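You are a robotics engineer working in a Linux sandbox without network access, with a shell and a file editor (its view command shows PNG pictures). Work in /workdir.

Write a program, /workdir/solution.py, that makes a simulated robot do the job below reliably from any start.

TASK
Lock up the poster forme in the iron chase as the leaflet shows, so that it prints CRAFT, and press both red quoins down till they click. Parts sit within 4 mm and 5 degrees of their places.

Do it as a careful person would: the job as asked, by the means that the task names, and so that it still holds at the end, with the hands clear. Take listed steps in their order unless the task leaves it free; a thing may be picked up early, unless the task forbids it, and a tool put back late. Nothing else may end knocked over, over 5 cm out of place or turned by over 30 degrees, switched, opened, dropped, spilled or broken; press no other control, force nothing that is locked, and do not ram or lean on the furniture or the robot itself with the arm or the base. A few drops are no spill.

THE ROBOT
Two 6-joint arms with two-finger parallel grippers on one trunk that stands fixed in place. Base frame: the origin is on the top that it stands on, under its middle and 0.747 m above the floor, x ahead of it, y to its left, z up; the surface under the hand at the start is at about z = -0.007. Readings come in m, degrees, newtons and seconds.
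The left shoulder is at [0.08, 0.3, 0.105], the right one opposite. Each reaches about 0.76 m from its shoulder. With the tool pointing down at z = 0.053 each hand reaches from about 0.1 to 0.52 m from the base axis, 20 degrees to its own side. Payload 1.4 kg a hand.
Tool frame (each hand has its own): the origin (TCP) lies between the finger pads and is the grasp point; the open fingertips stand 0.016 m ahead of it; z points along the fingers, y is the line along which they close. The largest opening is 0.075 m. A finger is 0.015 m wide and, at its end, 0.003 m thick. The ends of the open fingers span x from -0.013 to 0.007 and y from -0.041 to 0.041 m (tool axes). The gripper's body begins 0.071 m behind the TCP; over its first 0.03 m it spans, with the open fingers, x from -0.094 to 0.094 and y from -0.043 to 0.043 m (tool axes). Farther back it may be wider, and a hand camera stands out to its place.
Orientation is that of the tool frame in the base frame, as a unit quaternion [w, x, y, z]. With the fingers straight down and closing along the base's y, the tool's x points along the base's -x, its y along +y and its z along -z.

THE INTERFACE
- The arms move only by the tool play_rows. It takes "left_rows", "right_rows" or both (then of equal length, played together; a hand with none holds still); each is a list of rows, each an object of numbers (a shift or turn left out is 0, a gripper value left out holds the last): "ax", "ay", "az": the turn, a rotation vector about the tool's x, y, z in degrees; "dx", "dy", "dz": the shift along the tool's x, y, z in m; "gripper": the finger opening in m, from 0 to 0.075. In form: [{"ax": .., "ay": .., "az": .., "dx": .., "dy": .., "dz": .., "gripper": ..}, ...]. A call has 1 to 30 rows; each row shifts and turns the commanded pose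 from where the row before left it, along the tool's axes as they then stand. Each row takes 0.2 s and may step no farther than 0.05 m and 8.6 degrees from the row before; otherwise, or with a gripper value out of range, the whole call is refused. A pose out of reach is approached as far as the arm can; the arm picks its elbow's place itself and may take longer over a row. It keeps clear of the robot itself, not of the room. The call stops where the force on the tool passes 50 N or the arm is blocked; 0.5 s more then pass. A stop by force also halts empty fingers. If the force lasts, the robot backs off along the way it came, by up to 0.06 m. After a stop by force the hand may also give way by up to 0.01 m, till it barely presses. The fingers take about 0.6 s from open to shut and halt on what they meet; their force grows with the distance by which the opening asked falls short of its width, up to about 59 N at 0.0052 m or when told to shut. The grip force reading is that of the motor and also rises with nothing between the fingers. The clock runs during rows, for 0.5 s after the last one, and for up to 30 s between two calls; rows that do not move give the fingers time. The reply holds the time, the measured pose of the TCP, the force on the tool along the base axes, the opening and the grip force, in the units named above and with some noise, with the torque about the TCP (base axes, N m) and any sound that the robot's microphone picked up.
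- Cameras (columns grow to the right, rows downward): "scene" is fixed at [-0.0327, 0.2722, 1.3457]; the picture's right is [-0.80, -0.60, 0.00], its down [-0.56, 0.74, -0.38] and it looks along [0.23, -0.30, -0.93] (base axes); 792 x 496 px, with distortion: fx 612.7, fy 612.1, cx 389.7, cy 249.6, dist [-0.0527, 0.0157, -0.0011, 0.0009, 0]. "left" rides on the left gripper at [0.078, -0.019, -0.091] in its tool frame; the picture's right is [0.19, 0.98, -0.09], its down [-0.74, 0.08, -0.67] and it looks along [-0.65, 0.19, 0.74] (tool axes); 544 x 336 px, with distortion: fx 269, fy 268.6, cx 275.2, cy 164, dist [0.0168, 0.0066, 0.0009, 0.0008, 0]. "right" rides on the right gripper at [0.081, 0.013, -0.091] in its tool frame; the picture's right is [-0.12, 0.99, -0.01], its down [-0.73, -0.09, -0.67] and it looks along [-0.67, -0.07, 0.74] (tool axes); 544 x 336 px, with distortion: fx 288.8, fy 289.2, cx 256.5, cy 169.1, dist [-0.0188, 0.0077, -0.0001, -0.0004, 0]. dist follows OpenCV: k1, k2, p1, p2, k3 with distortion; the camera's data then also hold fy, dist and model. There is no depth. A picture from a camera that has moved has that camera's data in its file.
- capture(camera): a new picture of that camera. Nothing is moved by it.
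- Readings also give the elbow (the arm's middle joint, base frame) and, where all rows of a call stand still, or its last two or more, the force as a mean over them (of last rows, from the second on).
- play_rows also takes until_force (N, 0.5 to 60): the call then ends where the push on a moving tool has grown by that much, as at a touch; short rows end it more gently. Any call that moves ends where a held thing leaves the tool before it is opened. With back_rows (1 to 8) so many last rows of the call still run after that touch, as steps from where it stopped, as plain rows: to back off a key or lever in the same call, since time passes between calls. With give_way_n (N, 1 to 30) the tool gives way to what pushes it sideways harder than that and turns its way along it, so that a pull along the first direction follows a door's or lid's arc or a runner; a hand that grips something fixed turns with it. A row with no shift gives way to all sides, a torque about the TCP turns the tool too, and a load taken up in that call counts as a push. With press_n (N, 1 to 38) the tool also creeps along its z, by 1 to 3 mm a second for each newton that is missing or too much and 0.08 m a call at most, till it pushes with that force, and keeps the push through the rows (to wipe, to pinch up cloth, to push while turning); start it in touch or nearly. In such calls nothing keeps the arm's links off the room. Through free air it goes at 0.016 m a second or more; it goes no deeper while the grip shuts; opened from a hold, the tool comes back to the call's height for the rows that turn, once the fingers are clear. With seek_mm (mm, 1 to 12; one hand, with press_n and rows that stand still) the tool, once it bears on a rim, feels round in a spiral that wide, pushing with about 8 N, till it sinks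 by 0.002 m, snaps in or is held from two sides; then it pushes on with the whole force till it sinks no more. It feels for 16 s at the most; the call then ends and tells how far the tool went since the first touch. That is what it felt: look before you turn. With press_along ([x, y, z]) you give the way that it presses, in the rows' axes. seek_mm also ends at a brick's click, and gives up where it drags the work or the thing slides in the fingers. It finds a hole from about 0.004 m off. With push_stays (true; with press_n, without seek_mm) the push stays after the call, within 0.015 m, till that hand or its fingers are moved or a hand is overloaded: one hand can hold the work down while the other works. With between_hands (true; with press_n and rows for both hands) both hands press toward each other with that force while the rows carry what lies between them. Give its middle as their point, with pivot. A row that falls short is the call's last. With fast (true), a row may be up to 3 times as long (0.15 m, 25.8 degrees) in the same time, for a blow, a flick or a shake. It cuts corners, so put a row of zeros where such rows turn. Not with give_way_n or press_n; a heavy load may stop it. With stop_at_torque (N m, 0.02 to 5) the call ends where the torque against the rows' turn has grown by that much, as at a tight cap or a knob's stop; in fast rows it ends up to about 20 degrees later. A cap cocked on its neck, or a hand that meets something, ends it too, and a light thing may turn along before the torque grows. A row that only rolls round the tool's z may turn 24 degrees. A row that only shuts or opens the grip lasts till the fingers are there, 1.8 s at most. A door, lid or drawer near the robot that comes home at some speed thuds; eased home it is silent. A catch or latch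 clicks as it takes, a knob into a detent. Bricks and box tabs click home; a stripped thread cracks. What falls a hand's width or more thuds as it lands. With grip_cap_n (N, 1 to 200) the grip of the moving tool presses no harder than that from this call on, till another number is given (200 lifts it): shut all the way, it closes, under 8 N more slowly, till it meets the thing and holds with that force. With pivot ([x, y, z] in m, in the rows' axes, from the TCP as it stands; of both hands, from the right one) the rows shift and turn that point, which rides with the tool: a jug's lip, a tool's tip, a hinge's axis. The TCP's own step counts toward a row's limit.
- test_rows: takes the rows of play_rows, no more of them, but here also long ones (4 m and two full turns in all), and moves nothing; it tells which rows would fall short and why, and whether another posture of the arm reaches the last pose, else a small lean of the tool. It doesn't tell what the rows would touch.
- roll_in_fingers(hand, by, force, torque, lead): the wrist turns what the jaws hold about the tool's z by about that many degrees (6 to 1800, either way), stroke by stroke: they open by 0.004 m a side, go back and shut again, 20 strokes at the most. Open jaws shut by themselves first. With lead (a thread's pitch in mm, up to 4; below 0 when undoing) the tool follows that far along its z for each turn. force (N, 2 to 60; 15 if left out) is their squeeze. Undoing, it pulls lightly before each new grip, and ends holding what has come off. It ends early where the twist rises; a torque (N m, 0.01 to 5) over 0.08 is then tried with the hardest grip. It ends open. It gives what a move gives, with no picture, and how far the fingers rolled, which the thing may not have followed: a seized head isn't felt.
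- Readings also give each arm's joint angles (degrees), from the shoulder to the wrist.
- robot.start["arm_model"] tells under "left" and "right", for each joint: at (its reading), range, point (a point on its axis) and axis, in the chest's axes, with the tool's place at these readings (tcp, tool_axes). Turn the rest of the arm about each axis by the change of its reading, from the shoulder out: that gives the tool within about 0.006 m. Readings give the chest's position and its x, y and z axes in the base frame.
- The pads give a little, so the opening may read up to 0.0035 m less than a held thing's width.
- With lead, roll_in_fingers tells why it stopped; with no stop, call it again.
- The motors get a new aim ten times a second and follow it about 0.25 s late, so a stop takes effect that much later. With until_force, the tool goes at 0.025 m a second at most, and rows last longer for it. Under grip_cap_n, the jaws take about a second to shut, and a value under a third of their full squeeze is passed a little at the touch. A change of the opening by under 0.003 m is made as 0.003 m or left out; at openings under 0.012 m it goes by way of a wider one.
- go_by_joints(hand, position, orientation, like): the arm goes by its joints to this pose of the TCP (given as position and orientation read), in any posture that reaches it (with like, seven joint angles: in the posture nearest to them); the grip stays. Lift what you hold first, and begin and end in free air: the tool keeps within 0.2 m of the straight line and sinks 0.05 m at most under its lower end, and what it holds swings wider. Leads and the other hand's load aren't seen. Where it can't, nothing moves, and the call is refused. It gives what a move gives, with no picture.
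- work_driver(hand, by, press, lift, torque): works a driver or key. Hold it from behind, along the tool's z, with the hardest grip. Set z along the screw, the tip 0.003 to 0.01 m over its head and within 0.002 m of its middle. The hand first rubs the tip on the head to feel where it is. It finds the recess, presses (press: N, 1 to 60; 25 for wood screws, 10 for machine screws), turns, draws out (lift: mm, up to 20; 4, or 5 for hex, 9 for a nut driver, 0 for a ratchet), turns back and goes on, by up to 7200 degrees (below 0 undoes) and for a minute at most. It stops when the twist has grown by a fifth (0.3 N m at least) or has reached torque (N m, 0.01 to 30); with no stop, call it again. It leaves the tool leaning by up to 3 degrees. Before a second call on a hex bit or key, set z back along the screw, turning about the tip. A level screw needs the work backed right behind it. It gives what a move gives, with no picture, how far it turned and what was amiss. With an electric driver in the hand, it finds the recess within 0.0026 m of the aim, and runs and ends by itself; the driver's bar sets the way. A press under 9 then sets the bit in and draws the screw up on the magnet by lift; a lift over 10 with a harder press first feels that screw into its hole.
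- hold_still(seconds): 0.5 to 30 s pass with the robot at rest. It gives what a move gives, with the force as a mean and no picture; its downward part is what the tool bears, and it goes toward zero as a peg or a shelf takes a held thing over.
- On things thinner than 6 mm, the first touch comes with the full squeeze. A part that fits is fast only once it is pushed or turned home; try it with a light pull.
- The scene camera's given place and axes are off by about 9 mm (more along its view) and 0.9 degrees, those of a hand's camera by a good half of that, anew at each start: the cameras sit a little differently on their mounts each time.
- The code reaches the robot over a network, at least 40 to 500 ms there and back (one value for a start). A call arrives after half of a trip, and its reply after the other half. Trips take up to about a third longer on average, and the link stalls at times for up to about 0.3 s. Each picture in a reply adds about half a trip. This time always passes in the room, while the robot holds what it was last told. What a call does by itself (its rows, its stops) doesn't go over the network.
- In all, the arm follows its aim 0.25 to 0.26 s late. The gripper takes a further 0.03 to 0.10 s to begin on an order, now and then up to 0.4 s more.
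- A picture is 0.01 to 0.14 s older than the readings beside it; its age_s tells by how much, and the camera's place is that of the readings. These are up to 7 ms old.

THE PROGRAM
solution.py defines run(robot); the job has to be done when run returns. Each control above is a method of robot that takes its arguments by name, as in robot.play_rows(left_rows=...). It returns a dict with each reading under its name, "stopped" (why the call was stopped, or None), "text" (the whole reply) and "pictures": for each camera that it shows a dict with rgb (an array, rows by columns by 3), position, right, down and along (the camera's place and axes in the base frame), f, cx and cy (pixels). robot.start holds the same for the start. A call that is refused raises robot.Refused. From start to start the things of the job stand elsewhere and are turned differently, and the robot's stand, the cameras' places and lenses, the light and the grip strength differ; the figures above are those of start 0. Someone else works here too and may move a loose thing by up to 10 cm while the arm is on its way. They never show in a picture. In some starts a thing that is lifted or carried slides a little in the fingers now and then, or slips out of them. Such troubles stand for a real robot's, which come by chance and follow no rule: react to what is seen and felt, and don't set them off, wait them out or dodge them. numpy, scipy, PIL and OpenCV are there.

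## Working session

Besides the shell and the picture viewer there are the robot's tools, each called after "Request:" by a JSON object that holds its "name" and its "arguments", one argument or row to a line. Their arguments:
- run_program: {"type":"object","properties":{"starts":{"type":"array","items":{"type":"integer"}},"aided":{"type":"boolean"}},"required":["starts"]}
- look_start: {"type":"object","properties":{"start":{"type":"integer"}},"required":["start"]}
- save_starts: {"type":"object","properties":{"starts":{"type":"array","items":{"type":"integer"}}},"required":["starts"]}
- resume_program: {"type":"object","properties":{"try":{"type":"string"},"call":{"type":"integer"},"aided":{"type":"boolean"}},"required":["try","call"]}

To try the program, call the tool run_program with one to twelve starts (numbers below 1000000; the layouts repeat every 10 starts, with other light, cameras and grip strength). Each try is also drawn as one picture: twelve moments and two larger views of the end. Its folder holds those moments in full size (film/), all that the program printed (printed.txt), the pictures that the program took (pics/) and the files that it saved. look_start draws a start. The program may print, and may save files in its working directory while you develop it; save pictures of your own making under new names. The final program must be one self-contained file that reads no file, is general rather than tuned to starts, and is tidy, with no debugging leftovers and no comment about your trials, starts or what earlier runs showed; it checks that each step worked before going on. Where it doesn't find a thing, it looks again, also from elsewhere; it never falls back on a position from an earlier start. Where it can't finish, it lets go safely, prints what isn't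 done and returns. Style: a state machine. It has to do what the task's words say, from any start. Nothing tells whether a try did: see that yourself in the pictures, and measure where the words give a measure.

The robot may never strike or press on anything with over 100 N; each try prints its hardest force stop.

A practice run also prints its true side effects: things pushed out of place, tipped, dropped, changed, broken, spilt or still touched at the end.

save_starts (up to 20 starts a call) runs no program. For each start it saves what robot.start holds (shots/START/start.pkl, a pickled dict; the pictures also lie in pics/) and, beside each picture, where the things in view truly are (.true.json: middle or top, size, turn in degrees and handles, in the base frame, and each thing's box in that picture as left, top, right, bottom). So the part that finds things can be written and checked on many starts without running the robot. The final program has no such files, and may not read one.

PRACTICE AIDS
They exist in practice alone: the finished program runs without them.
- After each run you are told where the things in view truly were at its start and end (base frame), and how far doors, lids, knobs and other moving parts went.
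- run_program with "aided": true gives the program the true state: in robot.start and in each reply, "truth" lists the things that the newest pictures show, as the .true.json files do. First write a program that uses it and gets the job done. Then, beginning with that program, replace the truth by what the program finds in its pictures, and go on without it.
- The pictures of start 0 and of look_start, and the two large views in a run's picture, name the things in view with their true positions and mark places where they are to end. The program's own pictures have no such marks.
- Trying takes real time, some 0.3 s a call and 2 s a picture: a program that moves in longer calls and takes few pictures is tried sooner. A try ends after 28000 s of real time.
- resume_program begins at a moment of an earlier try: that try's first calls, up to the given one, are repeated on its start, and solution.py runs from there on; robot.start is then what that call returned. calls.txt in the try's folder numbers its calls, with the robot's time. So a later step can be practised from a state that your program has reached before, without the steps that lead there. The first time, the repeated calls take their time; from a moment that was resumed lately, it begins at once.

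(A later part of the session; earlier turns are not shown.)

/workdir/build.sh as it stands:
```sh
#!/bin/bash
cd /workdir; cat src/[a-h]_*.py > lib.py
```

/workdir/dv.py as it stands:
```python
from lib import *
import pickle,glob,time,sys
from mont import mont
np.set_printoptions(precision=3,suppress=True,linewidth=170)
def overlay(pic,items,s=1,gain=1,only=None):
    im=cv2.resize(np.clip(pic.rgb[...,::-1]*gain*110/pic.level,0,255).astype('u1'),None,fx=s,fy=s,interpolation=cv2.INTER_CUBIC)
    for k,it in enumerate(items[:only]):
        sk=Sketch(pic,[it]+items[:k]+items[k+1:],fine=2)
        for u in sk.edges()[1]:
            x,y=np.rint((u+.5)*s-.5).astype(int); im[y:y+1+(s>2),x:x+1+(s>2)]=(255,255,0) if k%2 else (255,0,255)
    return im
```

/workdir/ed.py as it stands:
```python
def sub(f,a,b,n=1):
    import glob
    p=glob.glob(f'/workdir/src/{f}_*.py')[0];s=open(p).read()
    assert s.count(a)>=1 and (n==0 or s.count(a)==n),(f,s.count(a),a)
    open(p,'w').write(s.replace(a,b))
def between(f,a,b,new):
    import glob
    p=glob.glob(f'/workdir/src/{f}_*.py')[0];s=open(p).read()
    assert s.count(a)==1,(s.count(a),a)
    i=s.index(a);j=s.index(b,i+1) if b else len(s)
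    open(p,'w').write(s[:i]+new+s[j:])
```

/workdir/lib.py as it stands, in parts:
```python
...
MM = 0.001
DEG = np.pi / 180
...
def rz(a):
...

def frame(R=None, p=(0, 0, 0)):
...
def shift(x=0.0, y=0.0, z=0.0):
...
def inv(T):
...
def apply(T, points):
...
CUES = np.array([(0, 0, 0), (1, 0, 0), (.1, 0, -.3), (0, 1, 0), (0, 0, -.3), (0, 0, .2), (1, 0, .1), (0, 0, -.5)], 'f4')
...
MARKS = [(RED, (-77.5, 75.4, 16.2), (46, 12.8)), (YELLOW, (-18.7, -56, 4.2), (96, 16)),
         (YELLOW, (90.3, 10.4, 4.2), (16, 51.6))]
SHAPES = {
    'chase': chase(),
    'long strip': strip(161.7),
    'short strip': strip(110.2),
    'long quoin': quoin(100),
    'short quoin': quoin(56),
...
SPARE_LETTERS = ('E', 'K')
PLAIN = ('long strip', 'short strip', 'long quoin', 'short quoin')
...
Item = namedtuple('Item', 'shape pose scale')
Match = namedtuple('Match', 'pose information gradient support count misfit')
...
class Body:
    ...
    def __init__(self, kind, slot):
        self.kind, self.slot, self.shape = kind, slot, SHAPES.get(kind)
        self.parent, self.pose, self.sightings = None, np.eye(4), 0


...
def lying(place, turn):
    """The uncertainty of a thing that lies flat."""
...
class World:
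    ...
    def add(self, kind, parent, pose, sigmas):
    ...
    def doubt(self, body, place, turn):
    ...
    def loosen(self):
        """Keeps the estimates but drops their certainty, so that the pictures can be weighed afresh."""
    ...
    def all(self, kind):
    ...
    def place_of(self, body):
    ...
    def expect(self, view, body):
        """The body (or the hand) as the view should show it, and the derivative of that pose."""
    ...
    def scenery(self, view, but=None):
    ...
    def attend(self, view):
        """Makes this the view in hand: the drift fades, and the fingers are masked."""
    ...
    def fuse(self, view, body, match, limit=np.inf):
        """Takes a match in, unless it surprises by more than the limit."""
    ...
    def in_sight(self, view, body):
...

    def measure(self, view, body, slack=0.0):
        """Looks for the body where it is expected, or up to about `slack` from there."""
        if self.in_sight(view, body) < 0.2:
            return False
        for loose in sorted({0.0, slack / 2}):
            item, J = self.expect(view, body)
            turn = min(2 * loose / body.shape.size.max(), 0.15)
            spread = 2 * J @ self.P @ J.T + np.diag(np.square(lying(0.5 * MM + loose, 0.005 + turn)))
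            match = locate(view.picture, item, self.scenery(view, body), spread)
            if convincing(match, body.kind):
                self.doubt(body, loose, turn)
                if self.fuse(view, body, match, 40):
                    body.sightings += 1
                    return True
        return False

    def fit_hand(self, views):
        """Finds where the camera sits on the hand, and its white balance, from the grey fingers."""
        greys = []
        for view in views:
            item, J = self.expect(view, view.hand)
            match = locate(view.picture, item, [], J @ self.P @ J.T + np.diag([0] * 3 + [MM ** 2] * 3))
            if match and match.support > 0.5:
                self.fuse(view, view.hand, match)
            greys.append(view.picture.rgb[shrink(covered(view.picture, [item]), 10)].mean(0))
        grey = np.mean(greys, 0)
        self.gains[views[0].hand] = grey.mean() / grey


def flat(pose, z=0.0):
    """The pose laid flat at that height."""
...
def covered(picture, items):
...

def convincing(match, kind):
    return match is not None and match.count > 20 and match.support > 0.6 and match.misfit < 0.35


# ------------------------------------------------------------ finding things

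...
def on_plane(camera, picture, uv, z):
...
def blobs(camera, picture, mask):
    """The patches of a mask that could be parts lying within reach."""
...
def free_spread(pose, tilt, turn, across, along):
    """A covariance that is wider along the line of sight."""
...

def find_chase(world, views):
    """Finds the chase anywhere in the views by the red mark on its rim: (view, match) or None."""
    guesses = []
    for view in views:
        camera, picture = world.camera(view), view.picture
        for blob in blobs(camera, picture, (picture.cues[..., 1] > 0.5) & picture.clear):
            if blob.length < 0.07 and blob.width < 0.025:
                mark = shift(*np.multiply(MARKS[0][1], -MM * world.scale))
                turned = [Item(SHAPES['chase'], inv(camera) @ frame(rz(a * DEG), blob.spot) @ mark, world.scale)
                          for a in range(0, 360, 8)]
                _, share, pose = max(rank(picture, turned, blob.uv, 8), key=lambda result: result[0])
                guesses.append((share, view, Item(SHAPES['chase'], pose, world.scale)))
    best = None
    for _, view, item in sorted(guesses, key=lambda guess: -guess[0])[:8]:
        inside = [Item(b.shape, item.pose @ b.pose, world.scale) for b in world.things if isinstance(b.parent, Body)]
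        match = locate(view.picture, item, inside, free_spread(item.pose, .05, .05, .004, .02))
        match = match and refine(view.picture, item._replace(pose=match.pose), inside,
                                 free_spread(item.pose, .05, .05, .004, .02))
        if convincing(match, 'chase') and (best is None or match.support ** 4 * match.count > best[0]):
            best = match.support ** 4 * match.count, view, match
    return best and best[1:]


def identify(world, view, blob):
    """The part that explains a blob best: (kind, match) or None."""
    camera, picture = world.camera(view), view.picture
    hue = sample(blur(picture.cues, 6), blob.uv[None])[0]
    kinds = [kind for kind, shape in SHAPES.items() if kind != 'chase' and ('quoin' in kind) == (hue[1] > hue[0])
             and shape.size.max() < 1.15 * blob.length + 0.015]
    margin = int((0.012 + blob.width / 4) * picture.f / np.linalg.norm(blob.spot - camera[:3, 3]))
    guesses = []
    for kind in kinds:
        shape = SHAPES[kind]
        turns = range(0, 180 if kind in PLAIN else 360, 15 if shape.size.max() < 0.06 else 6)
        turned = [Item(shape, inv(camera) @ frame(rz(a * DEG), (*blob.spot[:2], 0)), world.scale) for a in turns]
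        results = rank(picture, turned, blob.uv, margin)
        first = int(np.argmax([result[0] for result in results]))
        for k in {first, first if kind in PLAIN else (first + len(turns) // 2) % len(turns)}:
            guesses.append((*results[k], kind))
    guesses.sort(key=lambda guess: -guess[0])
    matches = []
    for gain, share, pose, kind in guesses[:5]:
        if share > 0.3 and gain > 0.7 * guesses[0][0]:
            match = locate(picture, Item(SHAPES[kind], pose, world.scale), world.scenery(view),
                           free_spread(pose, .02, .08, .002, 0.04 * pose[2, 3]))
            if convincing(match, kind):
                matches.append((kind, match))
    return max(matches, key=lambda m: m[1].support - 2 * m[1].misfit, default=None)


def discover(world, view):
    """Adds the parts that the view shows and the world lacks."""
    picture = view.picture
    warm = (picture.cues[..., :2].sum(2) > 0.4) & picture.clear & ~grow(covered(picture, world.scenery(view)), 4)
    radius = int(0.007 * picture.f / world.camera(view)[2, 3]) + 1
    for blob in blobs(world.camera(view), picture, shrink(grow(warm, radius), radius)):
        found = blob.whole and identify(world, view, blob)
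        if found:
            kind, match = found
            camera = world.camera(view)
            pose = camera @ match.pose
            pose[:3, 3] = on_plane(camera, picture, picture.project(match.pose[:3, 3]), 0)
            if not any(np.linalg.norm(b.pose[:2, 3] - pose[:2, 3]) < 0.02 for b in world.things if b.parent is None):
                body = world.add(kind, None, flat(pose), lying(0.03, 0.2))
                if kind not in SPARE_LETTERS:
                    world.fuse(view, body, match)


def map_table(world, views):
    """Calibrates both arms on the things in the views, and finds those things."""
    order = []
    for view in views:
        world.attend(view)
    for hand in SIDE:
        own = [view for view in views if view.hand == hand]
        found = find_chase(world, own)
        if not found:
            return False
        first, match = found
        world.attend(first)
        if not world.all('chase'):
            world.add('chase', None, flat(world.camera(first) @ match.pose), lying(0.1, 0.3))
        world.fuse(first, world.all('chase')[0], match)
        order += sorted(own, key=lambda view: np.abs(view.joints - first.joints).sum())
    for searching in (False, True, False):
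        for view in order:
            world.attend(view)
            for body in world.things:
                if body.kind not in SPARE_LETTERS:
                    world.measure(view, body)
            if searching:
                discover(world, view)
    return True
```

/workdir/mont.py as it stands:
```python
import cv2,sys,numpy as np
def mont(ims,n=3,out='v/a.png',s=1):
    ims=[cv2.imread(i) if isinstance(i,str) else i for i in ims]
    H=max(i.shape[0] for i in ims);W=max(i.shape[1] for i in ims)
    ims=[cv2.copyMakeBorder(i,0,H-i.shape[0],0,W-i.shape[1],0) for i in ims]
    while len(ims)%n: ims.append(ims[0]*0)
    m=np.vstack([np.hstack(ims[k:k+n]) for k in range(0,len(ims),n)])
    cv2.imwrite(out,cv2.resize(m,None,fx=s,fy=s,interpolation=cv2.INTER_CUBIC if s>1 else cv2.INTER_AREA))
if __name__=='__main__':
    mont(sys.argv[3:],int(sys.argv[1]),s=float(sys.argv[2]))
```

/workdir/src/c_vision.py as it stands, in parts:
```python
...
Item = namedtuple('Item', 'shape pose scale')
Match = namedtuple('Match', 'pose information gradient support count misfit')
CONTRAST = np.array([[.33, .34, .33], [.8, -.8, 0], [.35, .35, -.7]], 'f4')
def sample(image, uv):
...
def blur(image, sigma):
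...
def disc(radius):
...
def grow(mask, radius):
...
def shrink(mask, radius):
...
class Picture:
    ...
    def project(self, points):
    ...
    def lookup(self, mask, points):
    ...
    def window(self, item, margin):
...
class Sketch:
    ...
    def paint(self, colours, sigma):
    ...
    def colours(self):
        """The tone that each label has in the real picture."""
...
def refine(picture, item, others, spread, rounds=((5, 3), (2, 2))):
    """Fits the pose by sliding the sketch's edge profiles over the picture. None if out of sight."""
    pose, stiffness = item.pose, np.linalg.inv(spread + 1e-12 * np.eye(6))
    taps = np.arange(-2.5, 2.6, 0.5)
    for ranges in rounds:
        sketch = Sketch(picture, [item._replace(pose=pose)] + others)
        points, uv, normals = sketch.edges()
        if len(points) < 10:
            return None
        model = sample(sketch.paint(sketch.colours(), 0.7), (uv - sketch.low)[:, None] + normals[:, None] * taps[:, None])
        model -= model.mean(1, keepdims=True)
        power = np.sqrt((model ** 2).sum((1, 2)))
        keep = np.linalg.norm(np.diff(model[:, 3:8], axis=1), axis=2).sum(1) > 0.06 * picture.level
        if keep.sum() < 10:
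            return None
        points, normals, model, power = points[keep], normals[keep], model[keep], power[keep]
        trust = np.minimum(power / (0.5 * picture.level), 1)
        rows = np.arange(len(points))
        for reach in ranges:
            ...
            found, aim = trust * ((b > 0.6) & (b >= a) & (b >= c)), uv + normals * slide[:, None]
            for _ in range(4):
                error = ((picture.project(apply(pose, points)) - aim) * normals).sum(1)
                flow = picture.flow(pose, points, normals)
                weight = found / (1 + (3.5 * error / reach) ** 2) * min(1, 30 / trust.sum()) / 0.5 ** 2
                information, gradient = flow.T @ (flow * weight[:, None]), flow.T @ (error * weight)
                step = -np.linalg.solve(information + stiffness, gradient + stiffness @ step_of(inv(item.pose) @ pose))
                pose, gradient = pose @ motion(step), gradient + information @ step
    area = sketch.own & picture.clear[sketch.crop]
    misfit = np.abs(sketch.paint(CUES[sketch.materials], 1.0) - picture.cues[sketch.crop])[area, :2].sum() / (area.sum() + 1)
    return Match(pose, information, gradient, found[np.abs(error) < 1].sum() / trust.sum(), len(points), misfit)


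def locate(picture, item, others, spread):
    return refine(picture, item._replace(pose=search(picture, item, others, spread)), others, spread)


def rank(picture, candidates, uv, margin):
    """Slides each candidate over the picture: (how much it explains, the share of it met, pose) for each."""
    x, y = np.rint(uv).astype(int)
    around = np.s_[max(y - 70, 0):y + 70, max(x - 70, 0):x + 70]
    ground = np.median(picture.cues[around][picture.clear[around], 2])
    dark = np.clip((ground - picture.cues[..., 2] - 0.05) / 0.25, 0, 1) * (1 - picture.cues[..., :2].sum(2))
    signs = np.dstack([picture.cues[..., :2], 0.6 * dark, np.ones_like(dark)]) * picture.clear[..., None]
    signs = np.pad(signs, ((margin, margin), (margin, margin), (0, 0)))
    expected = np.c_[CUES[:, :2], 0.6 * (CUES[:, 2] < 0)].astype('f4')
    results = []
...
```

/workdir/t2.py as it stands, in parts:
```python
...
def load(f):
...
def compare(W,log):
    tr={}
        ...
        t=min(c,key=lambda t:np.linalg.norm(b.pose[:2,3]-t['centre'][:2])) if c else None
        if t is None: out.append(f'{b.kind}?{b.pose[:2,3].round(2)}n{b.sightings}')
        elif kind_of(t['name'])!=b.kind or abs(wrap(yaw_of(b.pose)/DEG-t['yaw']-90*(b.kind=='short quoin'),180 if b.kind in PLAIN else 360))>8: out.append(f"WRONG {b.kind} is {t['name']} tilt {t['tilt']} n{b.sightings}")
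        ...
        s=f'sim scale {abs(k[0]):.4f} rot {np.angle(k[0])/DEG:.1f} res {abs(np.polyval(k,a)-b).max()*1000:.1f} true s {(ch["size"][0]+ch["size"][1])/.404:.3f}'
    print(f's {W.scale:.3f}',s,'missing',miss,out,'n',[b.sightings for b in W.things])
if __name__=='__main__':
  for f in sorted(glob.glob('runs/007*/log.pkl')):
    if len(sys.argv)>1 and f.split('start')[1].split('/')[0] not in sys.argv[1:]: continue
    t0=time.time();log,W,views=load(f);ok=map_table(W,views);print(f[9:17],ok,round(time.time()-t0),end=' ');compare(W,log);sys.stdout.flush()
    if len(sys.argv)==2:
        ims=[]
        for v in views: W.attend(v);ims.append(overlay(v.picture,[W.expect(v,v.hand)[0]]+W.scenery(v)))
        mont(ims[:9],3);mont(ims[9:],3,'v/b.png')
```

View /workdir/v/a.png

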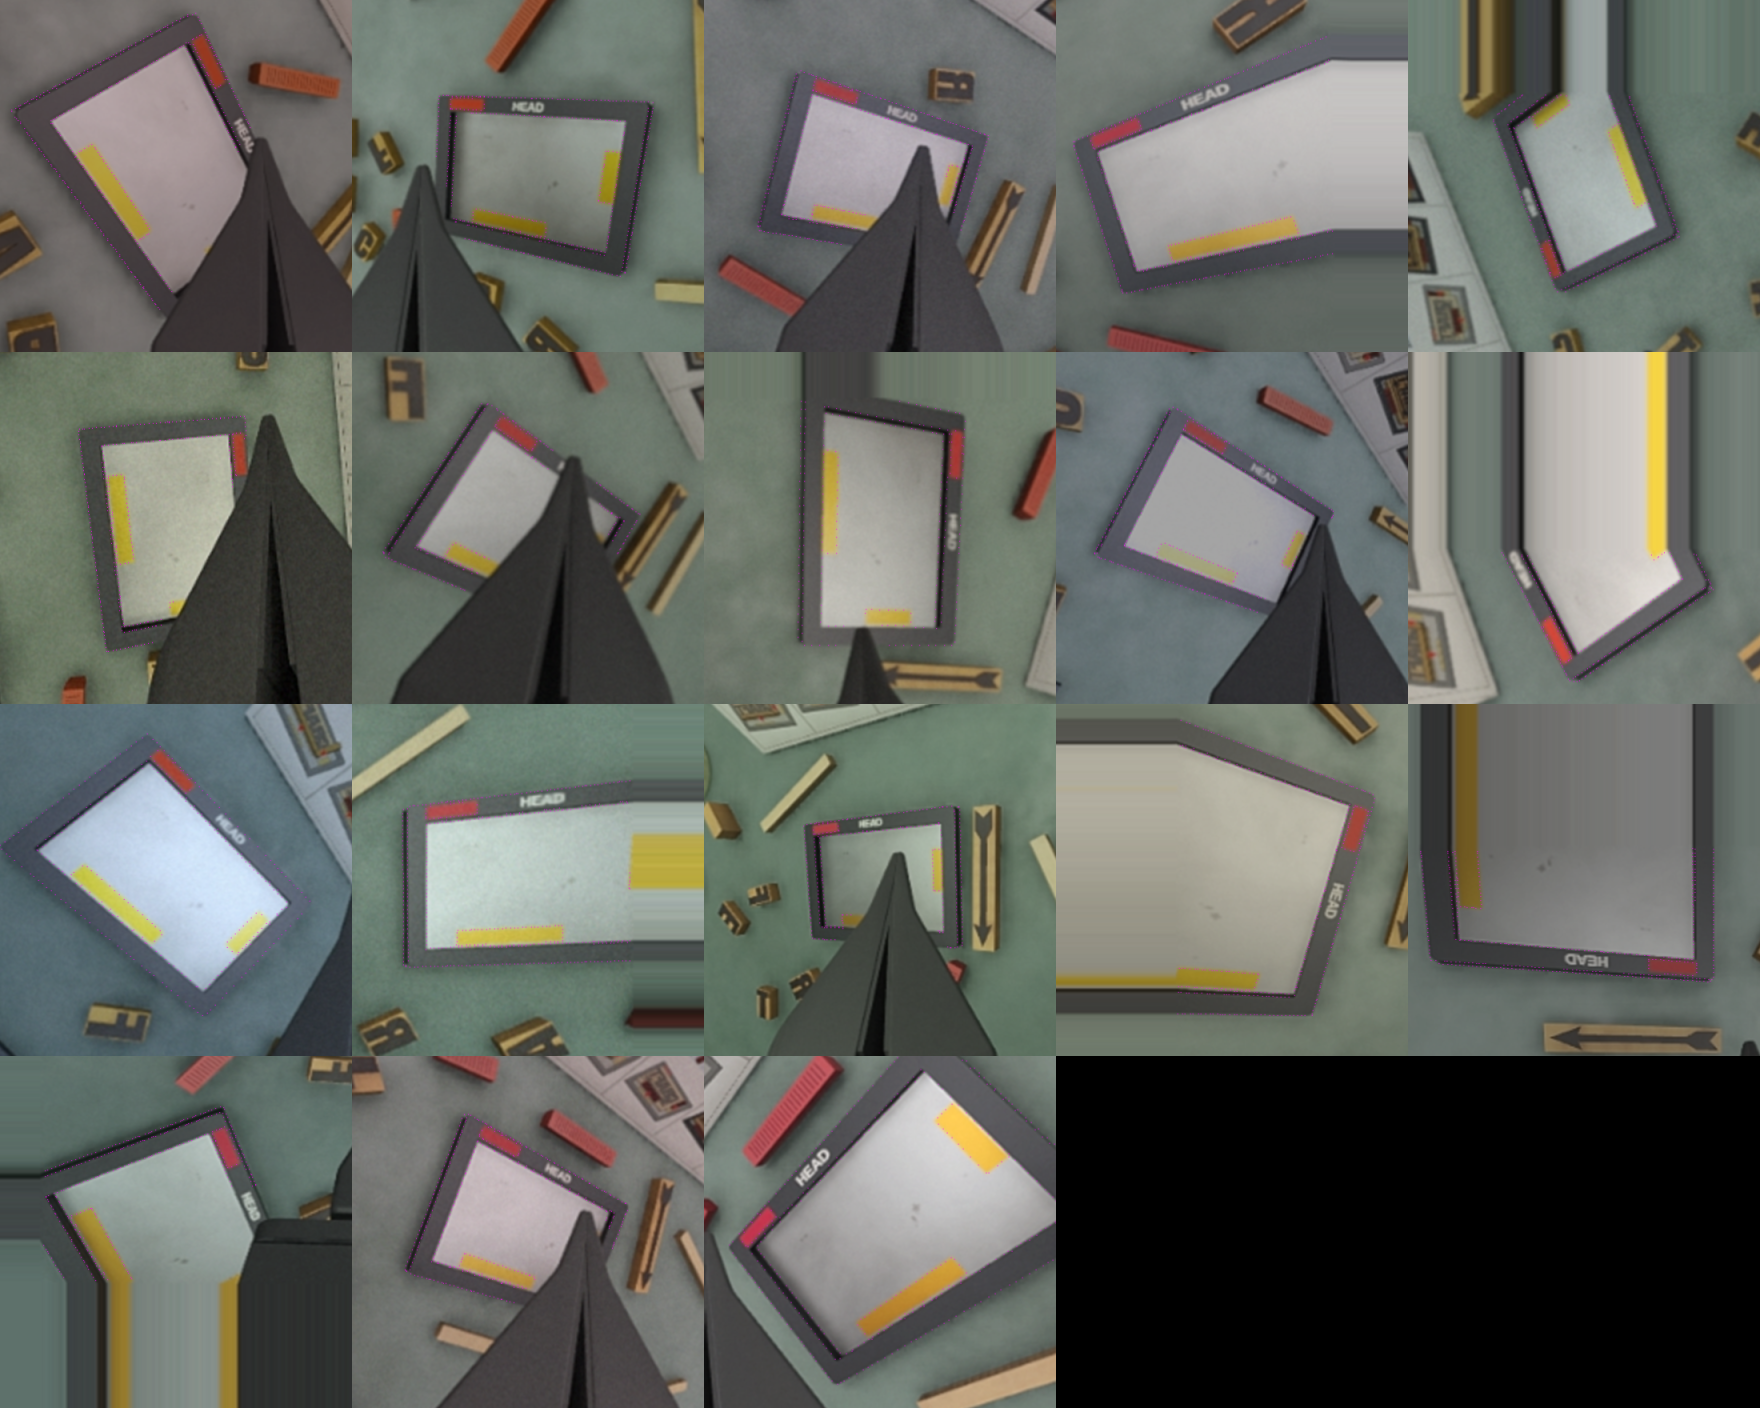

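```bash
cd /workdir && export OMP_NUM_THREADS=1 OPENBLAS_NUM_THREADS=1 && python3 - <<'E'
from ed import *
between('d','def find_chase','def identify','''def find_chase(world, views):
    """Finds the chase by the red mark on its rim, or near where it was: (view, match) or None."""
    guesses, mark = [], shift(*np.multiply(MARKS[0][1], -MM * world.scale))
    for view in views:
        camera, picture = world.camera(view), view.picture
        seeds = [([frame(rz(a * DEG), blob.spot) @ mark for a in range(0, 360, 8)], 8)
                 for blob in blobs(camera, picture, (picture.cues[..., 1] > 0.5) & picture.clear)
                 if blob.length < 0.07 and blob.width < 0.025]
        seeds += [([known.pose @ frame(rz(a * DEG)) for a in range(-30, 31, 6)], int(0.1 * picture.f / camera[2, 3]))
                  for known in world.all('chase') if world.in_sight(view, known) > 0.6]
        for poses, margin in seeds:
            results = rank(picture, [Item(SHAPES['chase'], inv(camera) @ pose, world.scale) for pose in poses], margin)
            _, share, pose = max(results, key=lambda result: result[0])
            guesses.append((share, view, Item(SHAPES['chase'], pose, world.scale)))
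    matches = []
    for _, view, item in sorted(guesses, key=lambda guess: -guess[0])[:8]:
        inside = [Item(b.shape, item.pose @ b.pose, world.scale) for b in world.things if isinstance(b.parent, Body)]
        spread = free_spread(item.pose, .05, .05, .004, .02)
        match = locate(view.picture, item, inside, spread)
        match = match and refine(view.picture, item._replace(pose=match.pose), inside, spread)
        if convincing(match, 0.78) and match.count > 100:
            matches.append((view, match))
    return max(matches, key=lambda m: m[1].support ** 4 * m[1].count, default=None)


''')
between('d','def convincing','# ------------------------------------------------------------ finding','''def convincing(match, support=0.65):
    return match is not None and match.count > 20 and match.support > support and match.misfit < 0.35


''')
sub('d','convincing(match, body.kind)','convincing(match)')
sub('d','convincing(match, kind)','convincing(match, 0.75)')
sub('d','rank(picture, turned, blob.uv, margin)','rank(picture, turned, margin)')
between('c','def rank(','    dark = ','''def rank(picture, candidates, margin):
    """Slides each candidate over the picture: (how much it explains, the share of it met, pose) for each."""
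    low, high = picture.window(candidates[0], 40)
    around = np.s_[low[1]:high[1], low[0]:high[0]]
    ground = np.median(np.append(picture.cues[around][picture.clear[around], 2], np.float32(0)))
''')
between('d','def map_table',None,'''def map_table(world, views):
    """Calibrates both arms on the things in the views, and finds those things."""
    order = {}
    for view in views:
        world.attend(view)
    for hand in ('left', 'right', 'left'):
        own = [view for view in views if view.hand == hand]
        found = hand not in order and find_chase(world, own)
        if found:
            first, match = found
            world.attend(first)
            if not world.all('chase'):
                world.add('chase', None, flat(world.camera(first) @ match.pose), lying(0.1, 0.3))
            world.fuse(first, world.all('chase')[0], match)
            order[hand] = sorted(own, key=lambda view: np.abs(view.joints - first.joints).sum())
    if len(order) < 2:
        return False
    for sweep in ('calibrate', 'discover', 'settle'):
        if sweep == 'settle':
            world.loosen()
        for view in itertools.chain(*order.values()):
            world.attend(view)
            for body in world.things:
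                if body.kind not in SPARE_LETTERS and world.in_sight(view, body) > (0.2 if body.kind == 'chase' else 0.8):
                    body.sightings += 1 if world.measure(view, body, 0, sweep == 'settle') else -1
            if sweep == 'discover':
                discover(world, view)
    world.things = [body for body in world.things if body.sightings > 0 or body.kind in SPARE_LETTERS]
    return True
''')
between('d','    def measure(','    def fit_hand','''    def measure(self, view, body, slack=0.0, exact=False):
        """Looks for the body where it is expected, or up to about `slack` from there."""
        if self.in_sight(view, body) < 0.2:
            return False
        for loose in sorted({0.0, slack / 2}):
            item, J = self.expect(view, body)
            turn = min(2 * loose / body.shape.size.max(), 0.15)
            spread = np.diag(np.square(lying(0.5 * MM + loose, 0.005 + turn)))
            spread += free_spread(item.pose, .01, .01, .002, .002) if exact else 2 * J @ self.P @ J.T
            match = locate(view.picture, item, self.scenery(view, body), spread)
            if convincing(match):
                self.doubt(body, loose, turn)
                if self.fuse(view, body, match, 40):
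                    return True
        return False

''')
E
./build.sh; (timeout 560 python3 t2.py 2 20 21 23 24 > v/o1.txt 2>&1 &  timeout 560 python3 t2.py 5 26 27 28 29 > v/o2.txt 2>&1; wait); cat v/o1.txt v/o2.txt
```

```text
start2/l True 25 s 0.966 sim scale 1.0019 rot 0.4 res 0.8 true s 0.970 missing ['E'] [] n [27, 7, 7, 11, 13, 8, 5, 8, 5, 0, 4, 6, 4]
start20/ True 25 s 0.957 sim scale 1.0068 rot 1.0 res 0.7 true s 0.965 missing [] [] n [31, 13, 8, 7, 11, 9, 13, 14, 0, 6, 9, 0, 5, 4]
start21/ True 25 s 0.969 sim scale 1.0000 rot 0.3 res 1.1 true s 0.970 missing ['short strip'] [] n [35, 9, 14, 5, 11, 11, 13, 0, 0, 3, 7, 6, 6]
start23/ True 27 s 0.943 sim scale 1.0070 rot -0.4 res 0.8 true s 0.953 missing ['E'] [] n [28, 5, 9, 7, 11, 7, 1, 0, 10, 9, 6, 8, 5]
start24/ True 21 s 0.938 sim scale 1.0076 rot -1.8 res 0.9 true s 0.946 missing ['K'] [] n [33, 12, 11, 13, 7, 3, 8, 0, 5, 13, 13, 6, 8]
start26/ True 22 s 0.971 sim scale 1.0072 rot -1.2 res 0.6 true s 0.980 missing [] [] n [29, 0, 8, 13, 11, 8, 0, 12, 4, 7, 5, 6, 6, 7]
start27/ True 21 s 0.951 sim scale 1.0059 rot 1.0 res 0.6 true s 0.958 missing ['K'] ['WRONG C is wooden c letter tilt 0 n1'] n [24, 11, 5, 9, 5, 7, 11, 13, 11, 5, 0, 1, 4]
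start28/ True 23 s 0.994 sim scale 1.0097 rot -0.4 res 0.8 true s 1.005 missing ['K'] [] n [24, 13, 15, 11, 17, 7, 11, 11, 11, 0, 9, 7, 9]
start29/ True 27 s 0.920 sim scale 1.0044 rot 0.7 res 0.8 true s 0.928 missing [] [] n [36, 11, 9, 0, 0, 7, 7, 11, 13, 5, 9, 10, 7, 6]
start5/l True 21 s 1.044 sim scale 1.0016 rot -1.1 res 0.8 true s 1.047 missing [] [] n [30, 5, 11, 5, 11, 0, 9, 7, 0, 10, 4, 2, 2, 2]
```

```bash
cd /workdir && export OMP_NUM_THREADS=1 OPENBLAS_NUM_THREADS=1 && cat > t4.py <<'E'
from t2 import *
import os
def mapped(n):
    log,W,views=load(f'runs/007_start{n}/log.pkl')
    if os.path.exists(f'v/W{n}.pkl'): W=pickle.load(open(f'v/W{n}.pkl','rb'))
    else: map_table(W,views);pickle.dump(W,open(f'v/W{n}.pkl','wb'))
    return log,W,views
if __name__=='__main__':
  ims=[]
  for n,xy in ((21,(.318,-.476)),(27,(.377,.619)),(23,None)):
    log,W,views=mapped(n)
    if xy is None: xy=W.things[6].pose[:2,3];print(W.things[6].kind)
    for k,v in enumerate(views):
        W.attend(v);C=W.camera(v);P=apply(inv(C),[*xy,.01])
        if not v.picture.lookup(v.picture.clear,P): continue
        u=v.picture.project(P);im=overlay(v.picture,W.scenery(v),2)
        a=cv2.getRectSubPix(im,(200,200),tuple(u*2));cv2.putText(a,f'{n} {k}',(3,15),0,.5,(0,0,255))
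        b=cv2.resize(cv2.getRectSubPix((np.dstack([v.picture.clear*.5,v.picture.cues[...,:2]])*255).astype('u1'),(100,100),tuple(u)),None,fx=2,fy=2)
        ims.append(np.vstack([a,b]))
  mont(ims,9)
E
python3 t4.py
```

```text
A
```

View /workdir/v/a.png

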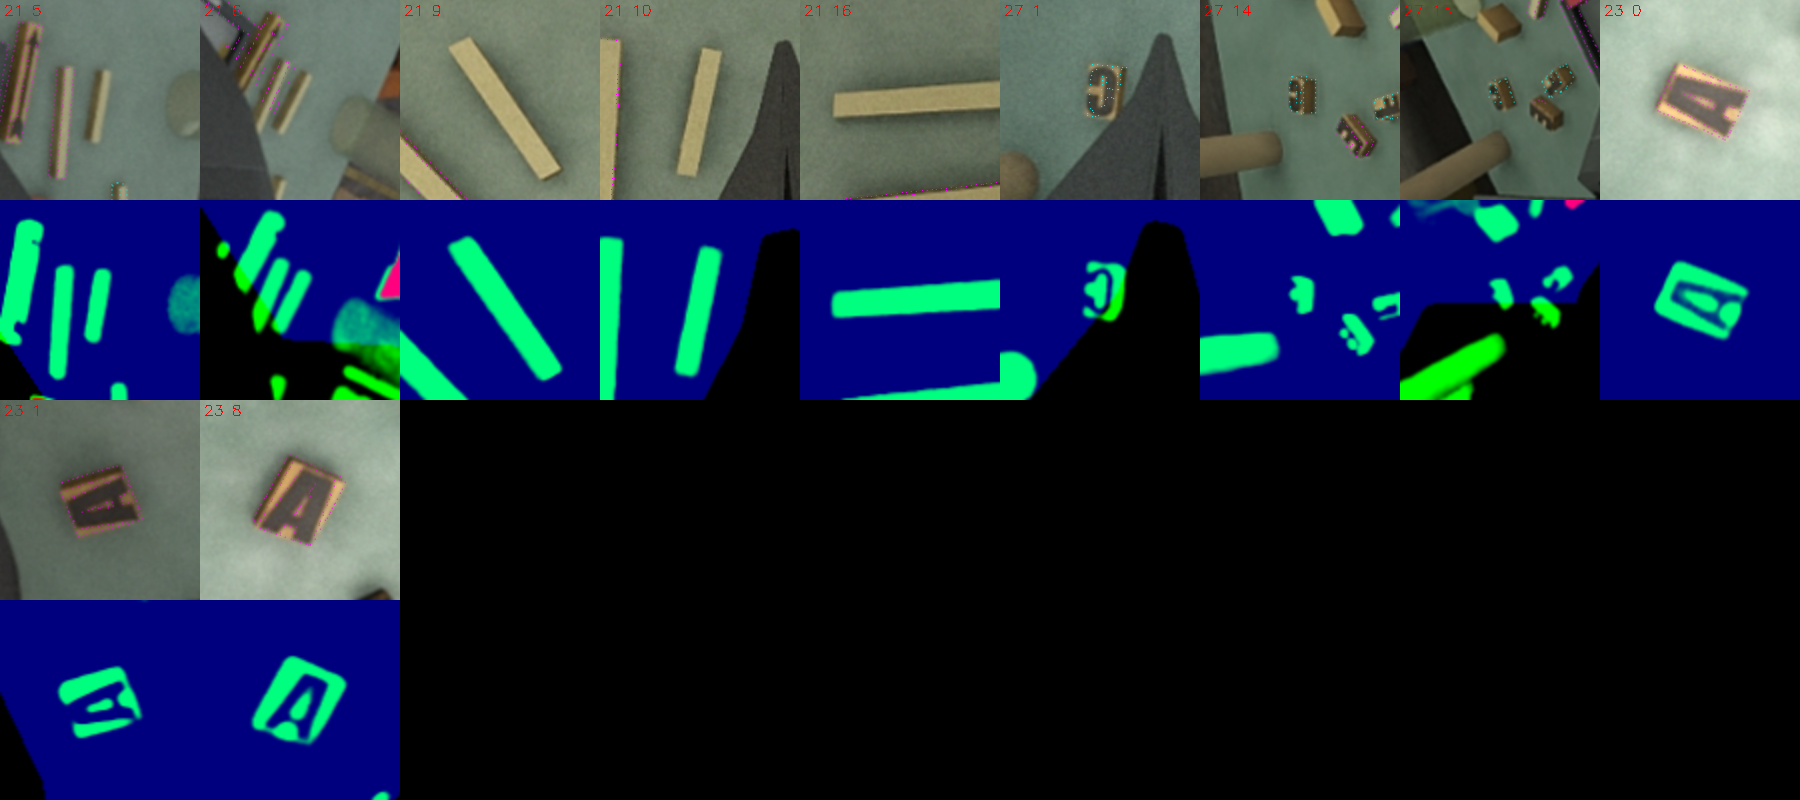

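```bash
cd /workdir && export OMP_NUM_THREADS=1 OPENBLAS_NUM_THREADS=1 && python3 - <<'E'
from ed import *
sub('c',"support count misfit')","support count misfit residue')")
sub('c',"""        model = sample(sketch.paint(sketch.colours(), 0.7), (uv - sketch.low)[:, None] + normals[:, None] * taps[:, None])
""","""        painted = sketch.paint(sketch.colours(), 0.8)
        model = sample(painted, (uv - sketch.low)[:, None] + normals[:, None] * taps[:, None])
""")
between('c','    area = sketch.own & picture.clear','def locate','''    area = grow(sketch.own, 3) & picture.clear[sketch.crop]
    if not area.any():
        return None
    hue, seen, tones = CUES[sketch.materials, :2][sketch.coarse], picture.cues[sketch.crop][..., :2], picture.tones[sketch.crop]
    misfit = np.abs(seen - np.clip(seen, cv2.erode(hue, disc(1)), cv2.dilate(hue, disc(2))))[area].sum() / area.sum()
    residue = np.sqrt(((tones - painted)[area] ** 2).mean() / (tones[area].var(0).mean() + 1))
    support = found[np.abs(error) < 1].sum() / trust.sum()
    return Match(pose, information, gradient, support, len(points), misfit, residue)


''')
sub('d','match.misfit < 0.35','match.misfit < 0.22')
sub('d','m[1].support - 2 * m[1].misfit','m[1].support - 2 * m[1].residue')
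between('d','def discover','def map_table','''def unexplained(world, view):
    """The wooden or red patches of a view that no known thing accounts for."""
    picture, camera = view.picture, world.camera(view)
    warm = (picture.cues[..., :2].sum(2) > 0.4) & picture.clear & ~grow(covered(picture, world.scenery(view)), 4)
    radius = int(0.006 * picture.f / camera[2, 3]) + 1
    return blobs(camera, picture, shrink(grow(warm, radius), radius))


def discover(world, views):
    """Adds the parts that the views show and the world lacks, each from the view that shows it best."""
    def remoteness(entry):
        sight = world.camera(entry[0])[:3, 3] - entry[1].spot
        return sight @ sight / sight[2] * (1 if entry[1].whole else 1.6)

    for view, blob in sorted(((v, b) for v in views for b in unexplained(world, v)), key=remoteness):
        if any(gap_to(world, body, blob.spot) < 0.008 for body in world.things if body.parent is None):
            continue
        world.attend(view)
        kind, match = identify(world, view, blob) or (None, None)
        if match and (blob.whole or kind not in PLAIN):
            camera = world.camera(view)
            pose = camera @ match.pose
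            pose[:3, 3] = on_plane(camera, view.picture, view.picture.project(match.pose[:3, 3]), 0)
            body = world.add(kind, None, flat(pose), lying(0.03, 0.2))
            if kind not in SPARE_LETTERS and not world.fuse(view, body, match, 40):
                world.things.remove(body)


def gap_to(world, body, points):
    """How far points lie from a body's outline, seen from above."""
    local = apply(inv(flat(world.place_of(body))), points)[..., :2]
    return np.linalg.norm(np.maximum(np.abs(local) - body.shape.size[:2] * world.scale / 2, 0), axis=-1)


''')
between('d',"    for sweep in (",None,'''    views = list(itertools.chain(*order.values()))
    recount(world, views, False)
    discover(world, views)
    recount(world, views, False)
    world.loosen()
    recount(world, views, True)
    return True


def recount(world, views, exact):
    """Measures every thing in every view, and strikes those that the views don't bear out."""
    votes = {body: 0 for body in world.things if body.kind not in SPARE_LETTERS}
    for view in views:
        world.attend(view)
        for body in votes:
            if world.in_sight(view, body) > (0.2 if body.kind == 'chase' else 0.7):
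                seen = world.measure(view, body, 0, exact)
                votes[body] += (1 if seen else -0.7) / np.linalg.norm(world.camera(view)[:3, 3] - body.pose[:3, 3]) ** 3
    world.things = [body for body in world.things if votes.get(body, 1) > 0 or body.kind == 'chase']


# ----------------------------------------------------------------- obstacles

CELL = 0.005
GRID = np.stack(np.meshgrid(np.arange(-0.25, 0.85, CELL), np.arange(-0.95, 0.95, CELL), [0.0], indexing='ij'), -1)[:, :, 0]
TALLEST = 0.3


def cell_of(points):
    index = np.rint((points[..., :2] - GRID[0, 0, :2]) / CELL).astype(int)
    return index[..., 0].clip(0, GRID.shape[0] - 1), index[..., 1].clip(0, GRID.shape[1] - 1)


def bare_table(world, view):
    """The pixels that show the table top itself: large, smooth and of its hue."""
    picture = view.picture
    pixels = np.dstack(np.meshgrid(np.arange(picture.width), np.arange(picture.height)))
    x, y, _ = np.moveaxis(on_plane(world.camera(view), picture, pixels, 0), -1, 0)
    hues = blur(picture.hues, 1.2)
    slope = np.hypot(*np.gradient(hues[..., 2]))
    smooth = picture.clear & (slope < 0.012 + 1.5 * np.median(slope)) & ~covered(picture, world.scenery(view))
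    sure = smooth & (x > 0.12) & (x < 0.45) & (np.abs(y) < 0.68)
    if sure.sum() < 2000:
        return np.zeros_like(sure)
    tint = blur(hues, 1.5) - np.median(hues[sure], 0)
    alike = smooth & (np.hypot(tint[..., 0], tint[..., 1]) < 0.04) & (np.abs(tint[..., 2] + 0.1) < 0.45)
    _, labels, stats, _ = cv2.connectedComponentsWithStats(shrink(alike, 2).astype('u1'))
    large = stats[:, cv2.CC_STAT_AREA] > 6000
    good = large | (np.bincount(labels[sure], minlength=len(large)) > 0.3 * stats[:, cv2.CC_STAT_AREA])
    return grow(good[labels] & (labels > 0), 5)


def carve(world, views):
    """How high unknown things may stand on each cell, given the sight lines that reach the table."""
    heights = np.full(GRID.shape[:2], TALLEST)
    for view in views:
        world.attend(view)
        known = covered(view.picture, [item for item in world.scenery(view)])
        free = (bare_table(world, view) | grow(known, 7)) & view.picture.clear
        for z in np.arange(0, TALLEST, 0.015):
            open_cells = heights > z
            passed = view.picture.lookup(free, apply(inv(world.camera(view)), GRID[open_cells] + (0, 0, z)))
            heights[open_cells] = np.where(passed, z, heights[open_cells])
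    return ndimage.grey_opening(heights, size=3)
''')
sub('d','self.parent, self.pose, self.sightings = None, np.eye(4), 0','self.parent, self.pose = None, np.eye(4)')
E
sed -i "s/n{b.sightings}//g; s/,'n',\[b.sightings for b in W.things\]//" t2.py
python3 - <<'E'
s=open('/workdir/t2.py').read()
s=s.replace("sys.stdout.flush()\n","""sys.stdout.flush()
    n=f.split('start')[1].split('/')[0];W.H=carve(W,views);pickle.dump(W,open(f'v/W{n}.pkl','wb'))
    im=cv2.applyColorMap((W.H/.3*255).astype('u1'),cv2.COLORMAP_TURBO)
    for b in W.things: im[gap_to(W,b,GRID)==0]=255 if b.kind!='chase' else 128
    cv2.imwrite(f'v/H{n}.png',im[::-1,::-1])
""")
open('/workdir/t2.py','w').write(s)
E
./build.sh; (timeout 560 python3 t2.py 2 20 21 23 24 > v/o1.txt 2>&1 &  timeout 560 python3 t2.py 5 26 27 28 29 > v/o2.txt 2>&1; wait); cat v/o1.txt v/o2.txt; python3 mont.py 3 1.4 v/H{20,21,2,23,24,5,26,27,28,29}.png
```

```text
start2/l True 30 s 0.962 sim scale 1.0060 rot -0.5 res 0.5 true s 0.970 missing [] ['K?[ 0.61 -0.05]', 'E?[0.61 0.23]']
start20/ True 32 s 0.958 sim scale 1.0060 rot 0.4 res 0.8 true s 0.965 missing [] ['WRONG E is wooden k letter tilt 0 ', 'WRONG arrow is wooden arrow block tilt 0 ']
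start21/ True 30 s 0.971 sim scale 0.9982 rot 1.5 res 1.0 true s 0.970 missing [] ['E?[ 0.52 -0.06]']
start23/ True 31 s 0.944 sim scale 1.0059 rot -0.4 res 0.9 true s 0.953 missing ['E'] []
start24/ True 24 s 0.937 sim scale 1.0085 rot -2.1 res 1.0 true s 0.946 missing ['K'] []
start26/ True 27 s 0.967 sim scale 1.0123 rot 0.7 res 1.0 true s 0.980 missing [] []
start27/ True 26 s 0.954 sim scale 1.0033 rot 0.6 res 0.7 true s 0.958 missing ['K'] ['WRONG F is wooden k letter tilt 90 ']
start28/ True 27 s 0.994 sim scale 1.0088 rot -0.8 res 0.8 true s 1.005 missing ['long strip', 'K'] ['C?[0.41 0.43]', 'WRONG short strip is long furniture strip tilt 0 ']
start29/ True 31 s 0.920 sim scale 1.0038 rot 1.2 res 0.7 true s 0.928 missing [] []
start5/l True 24 s 1.040 sim scale 1.0052 rot -2.0 res 0.9 true s 1.047 missing [] []
```

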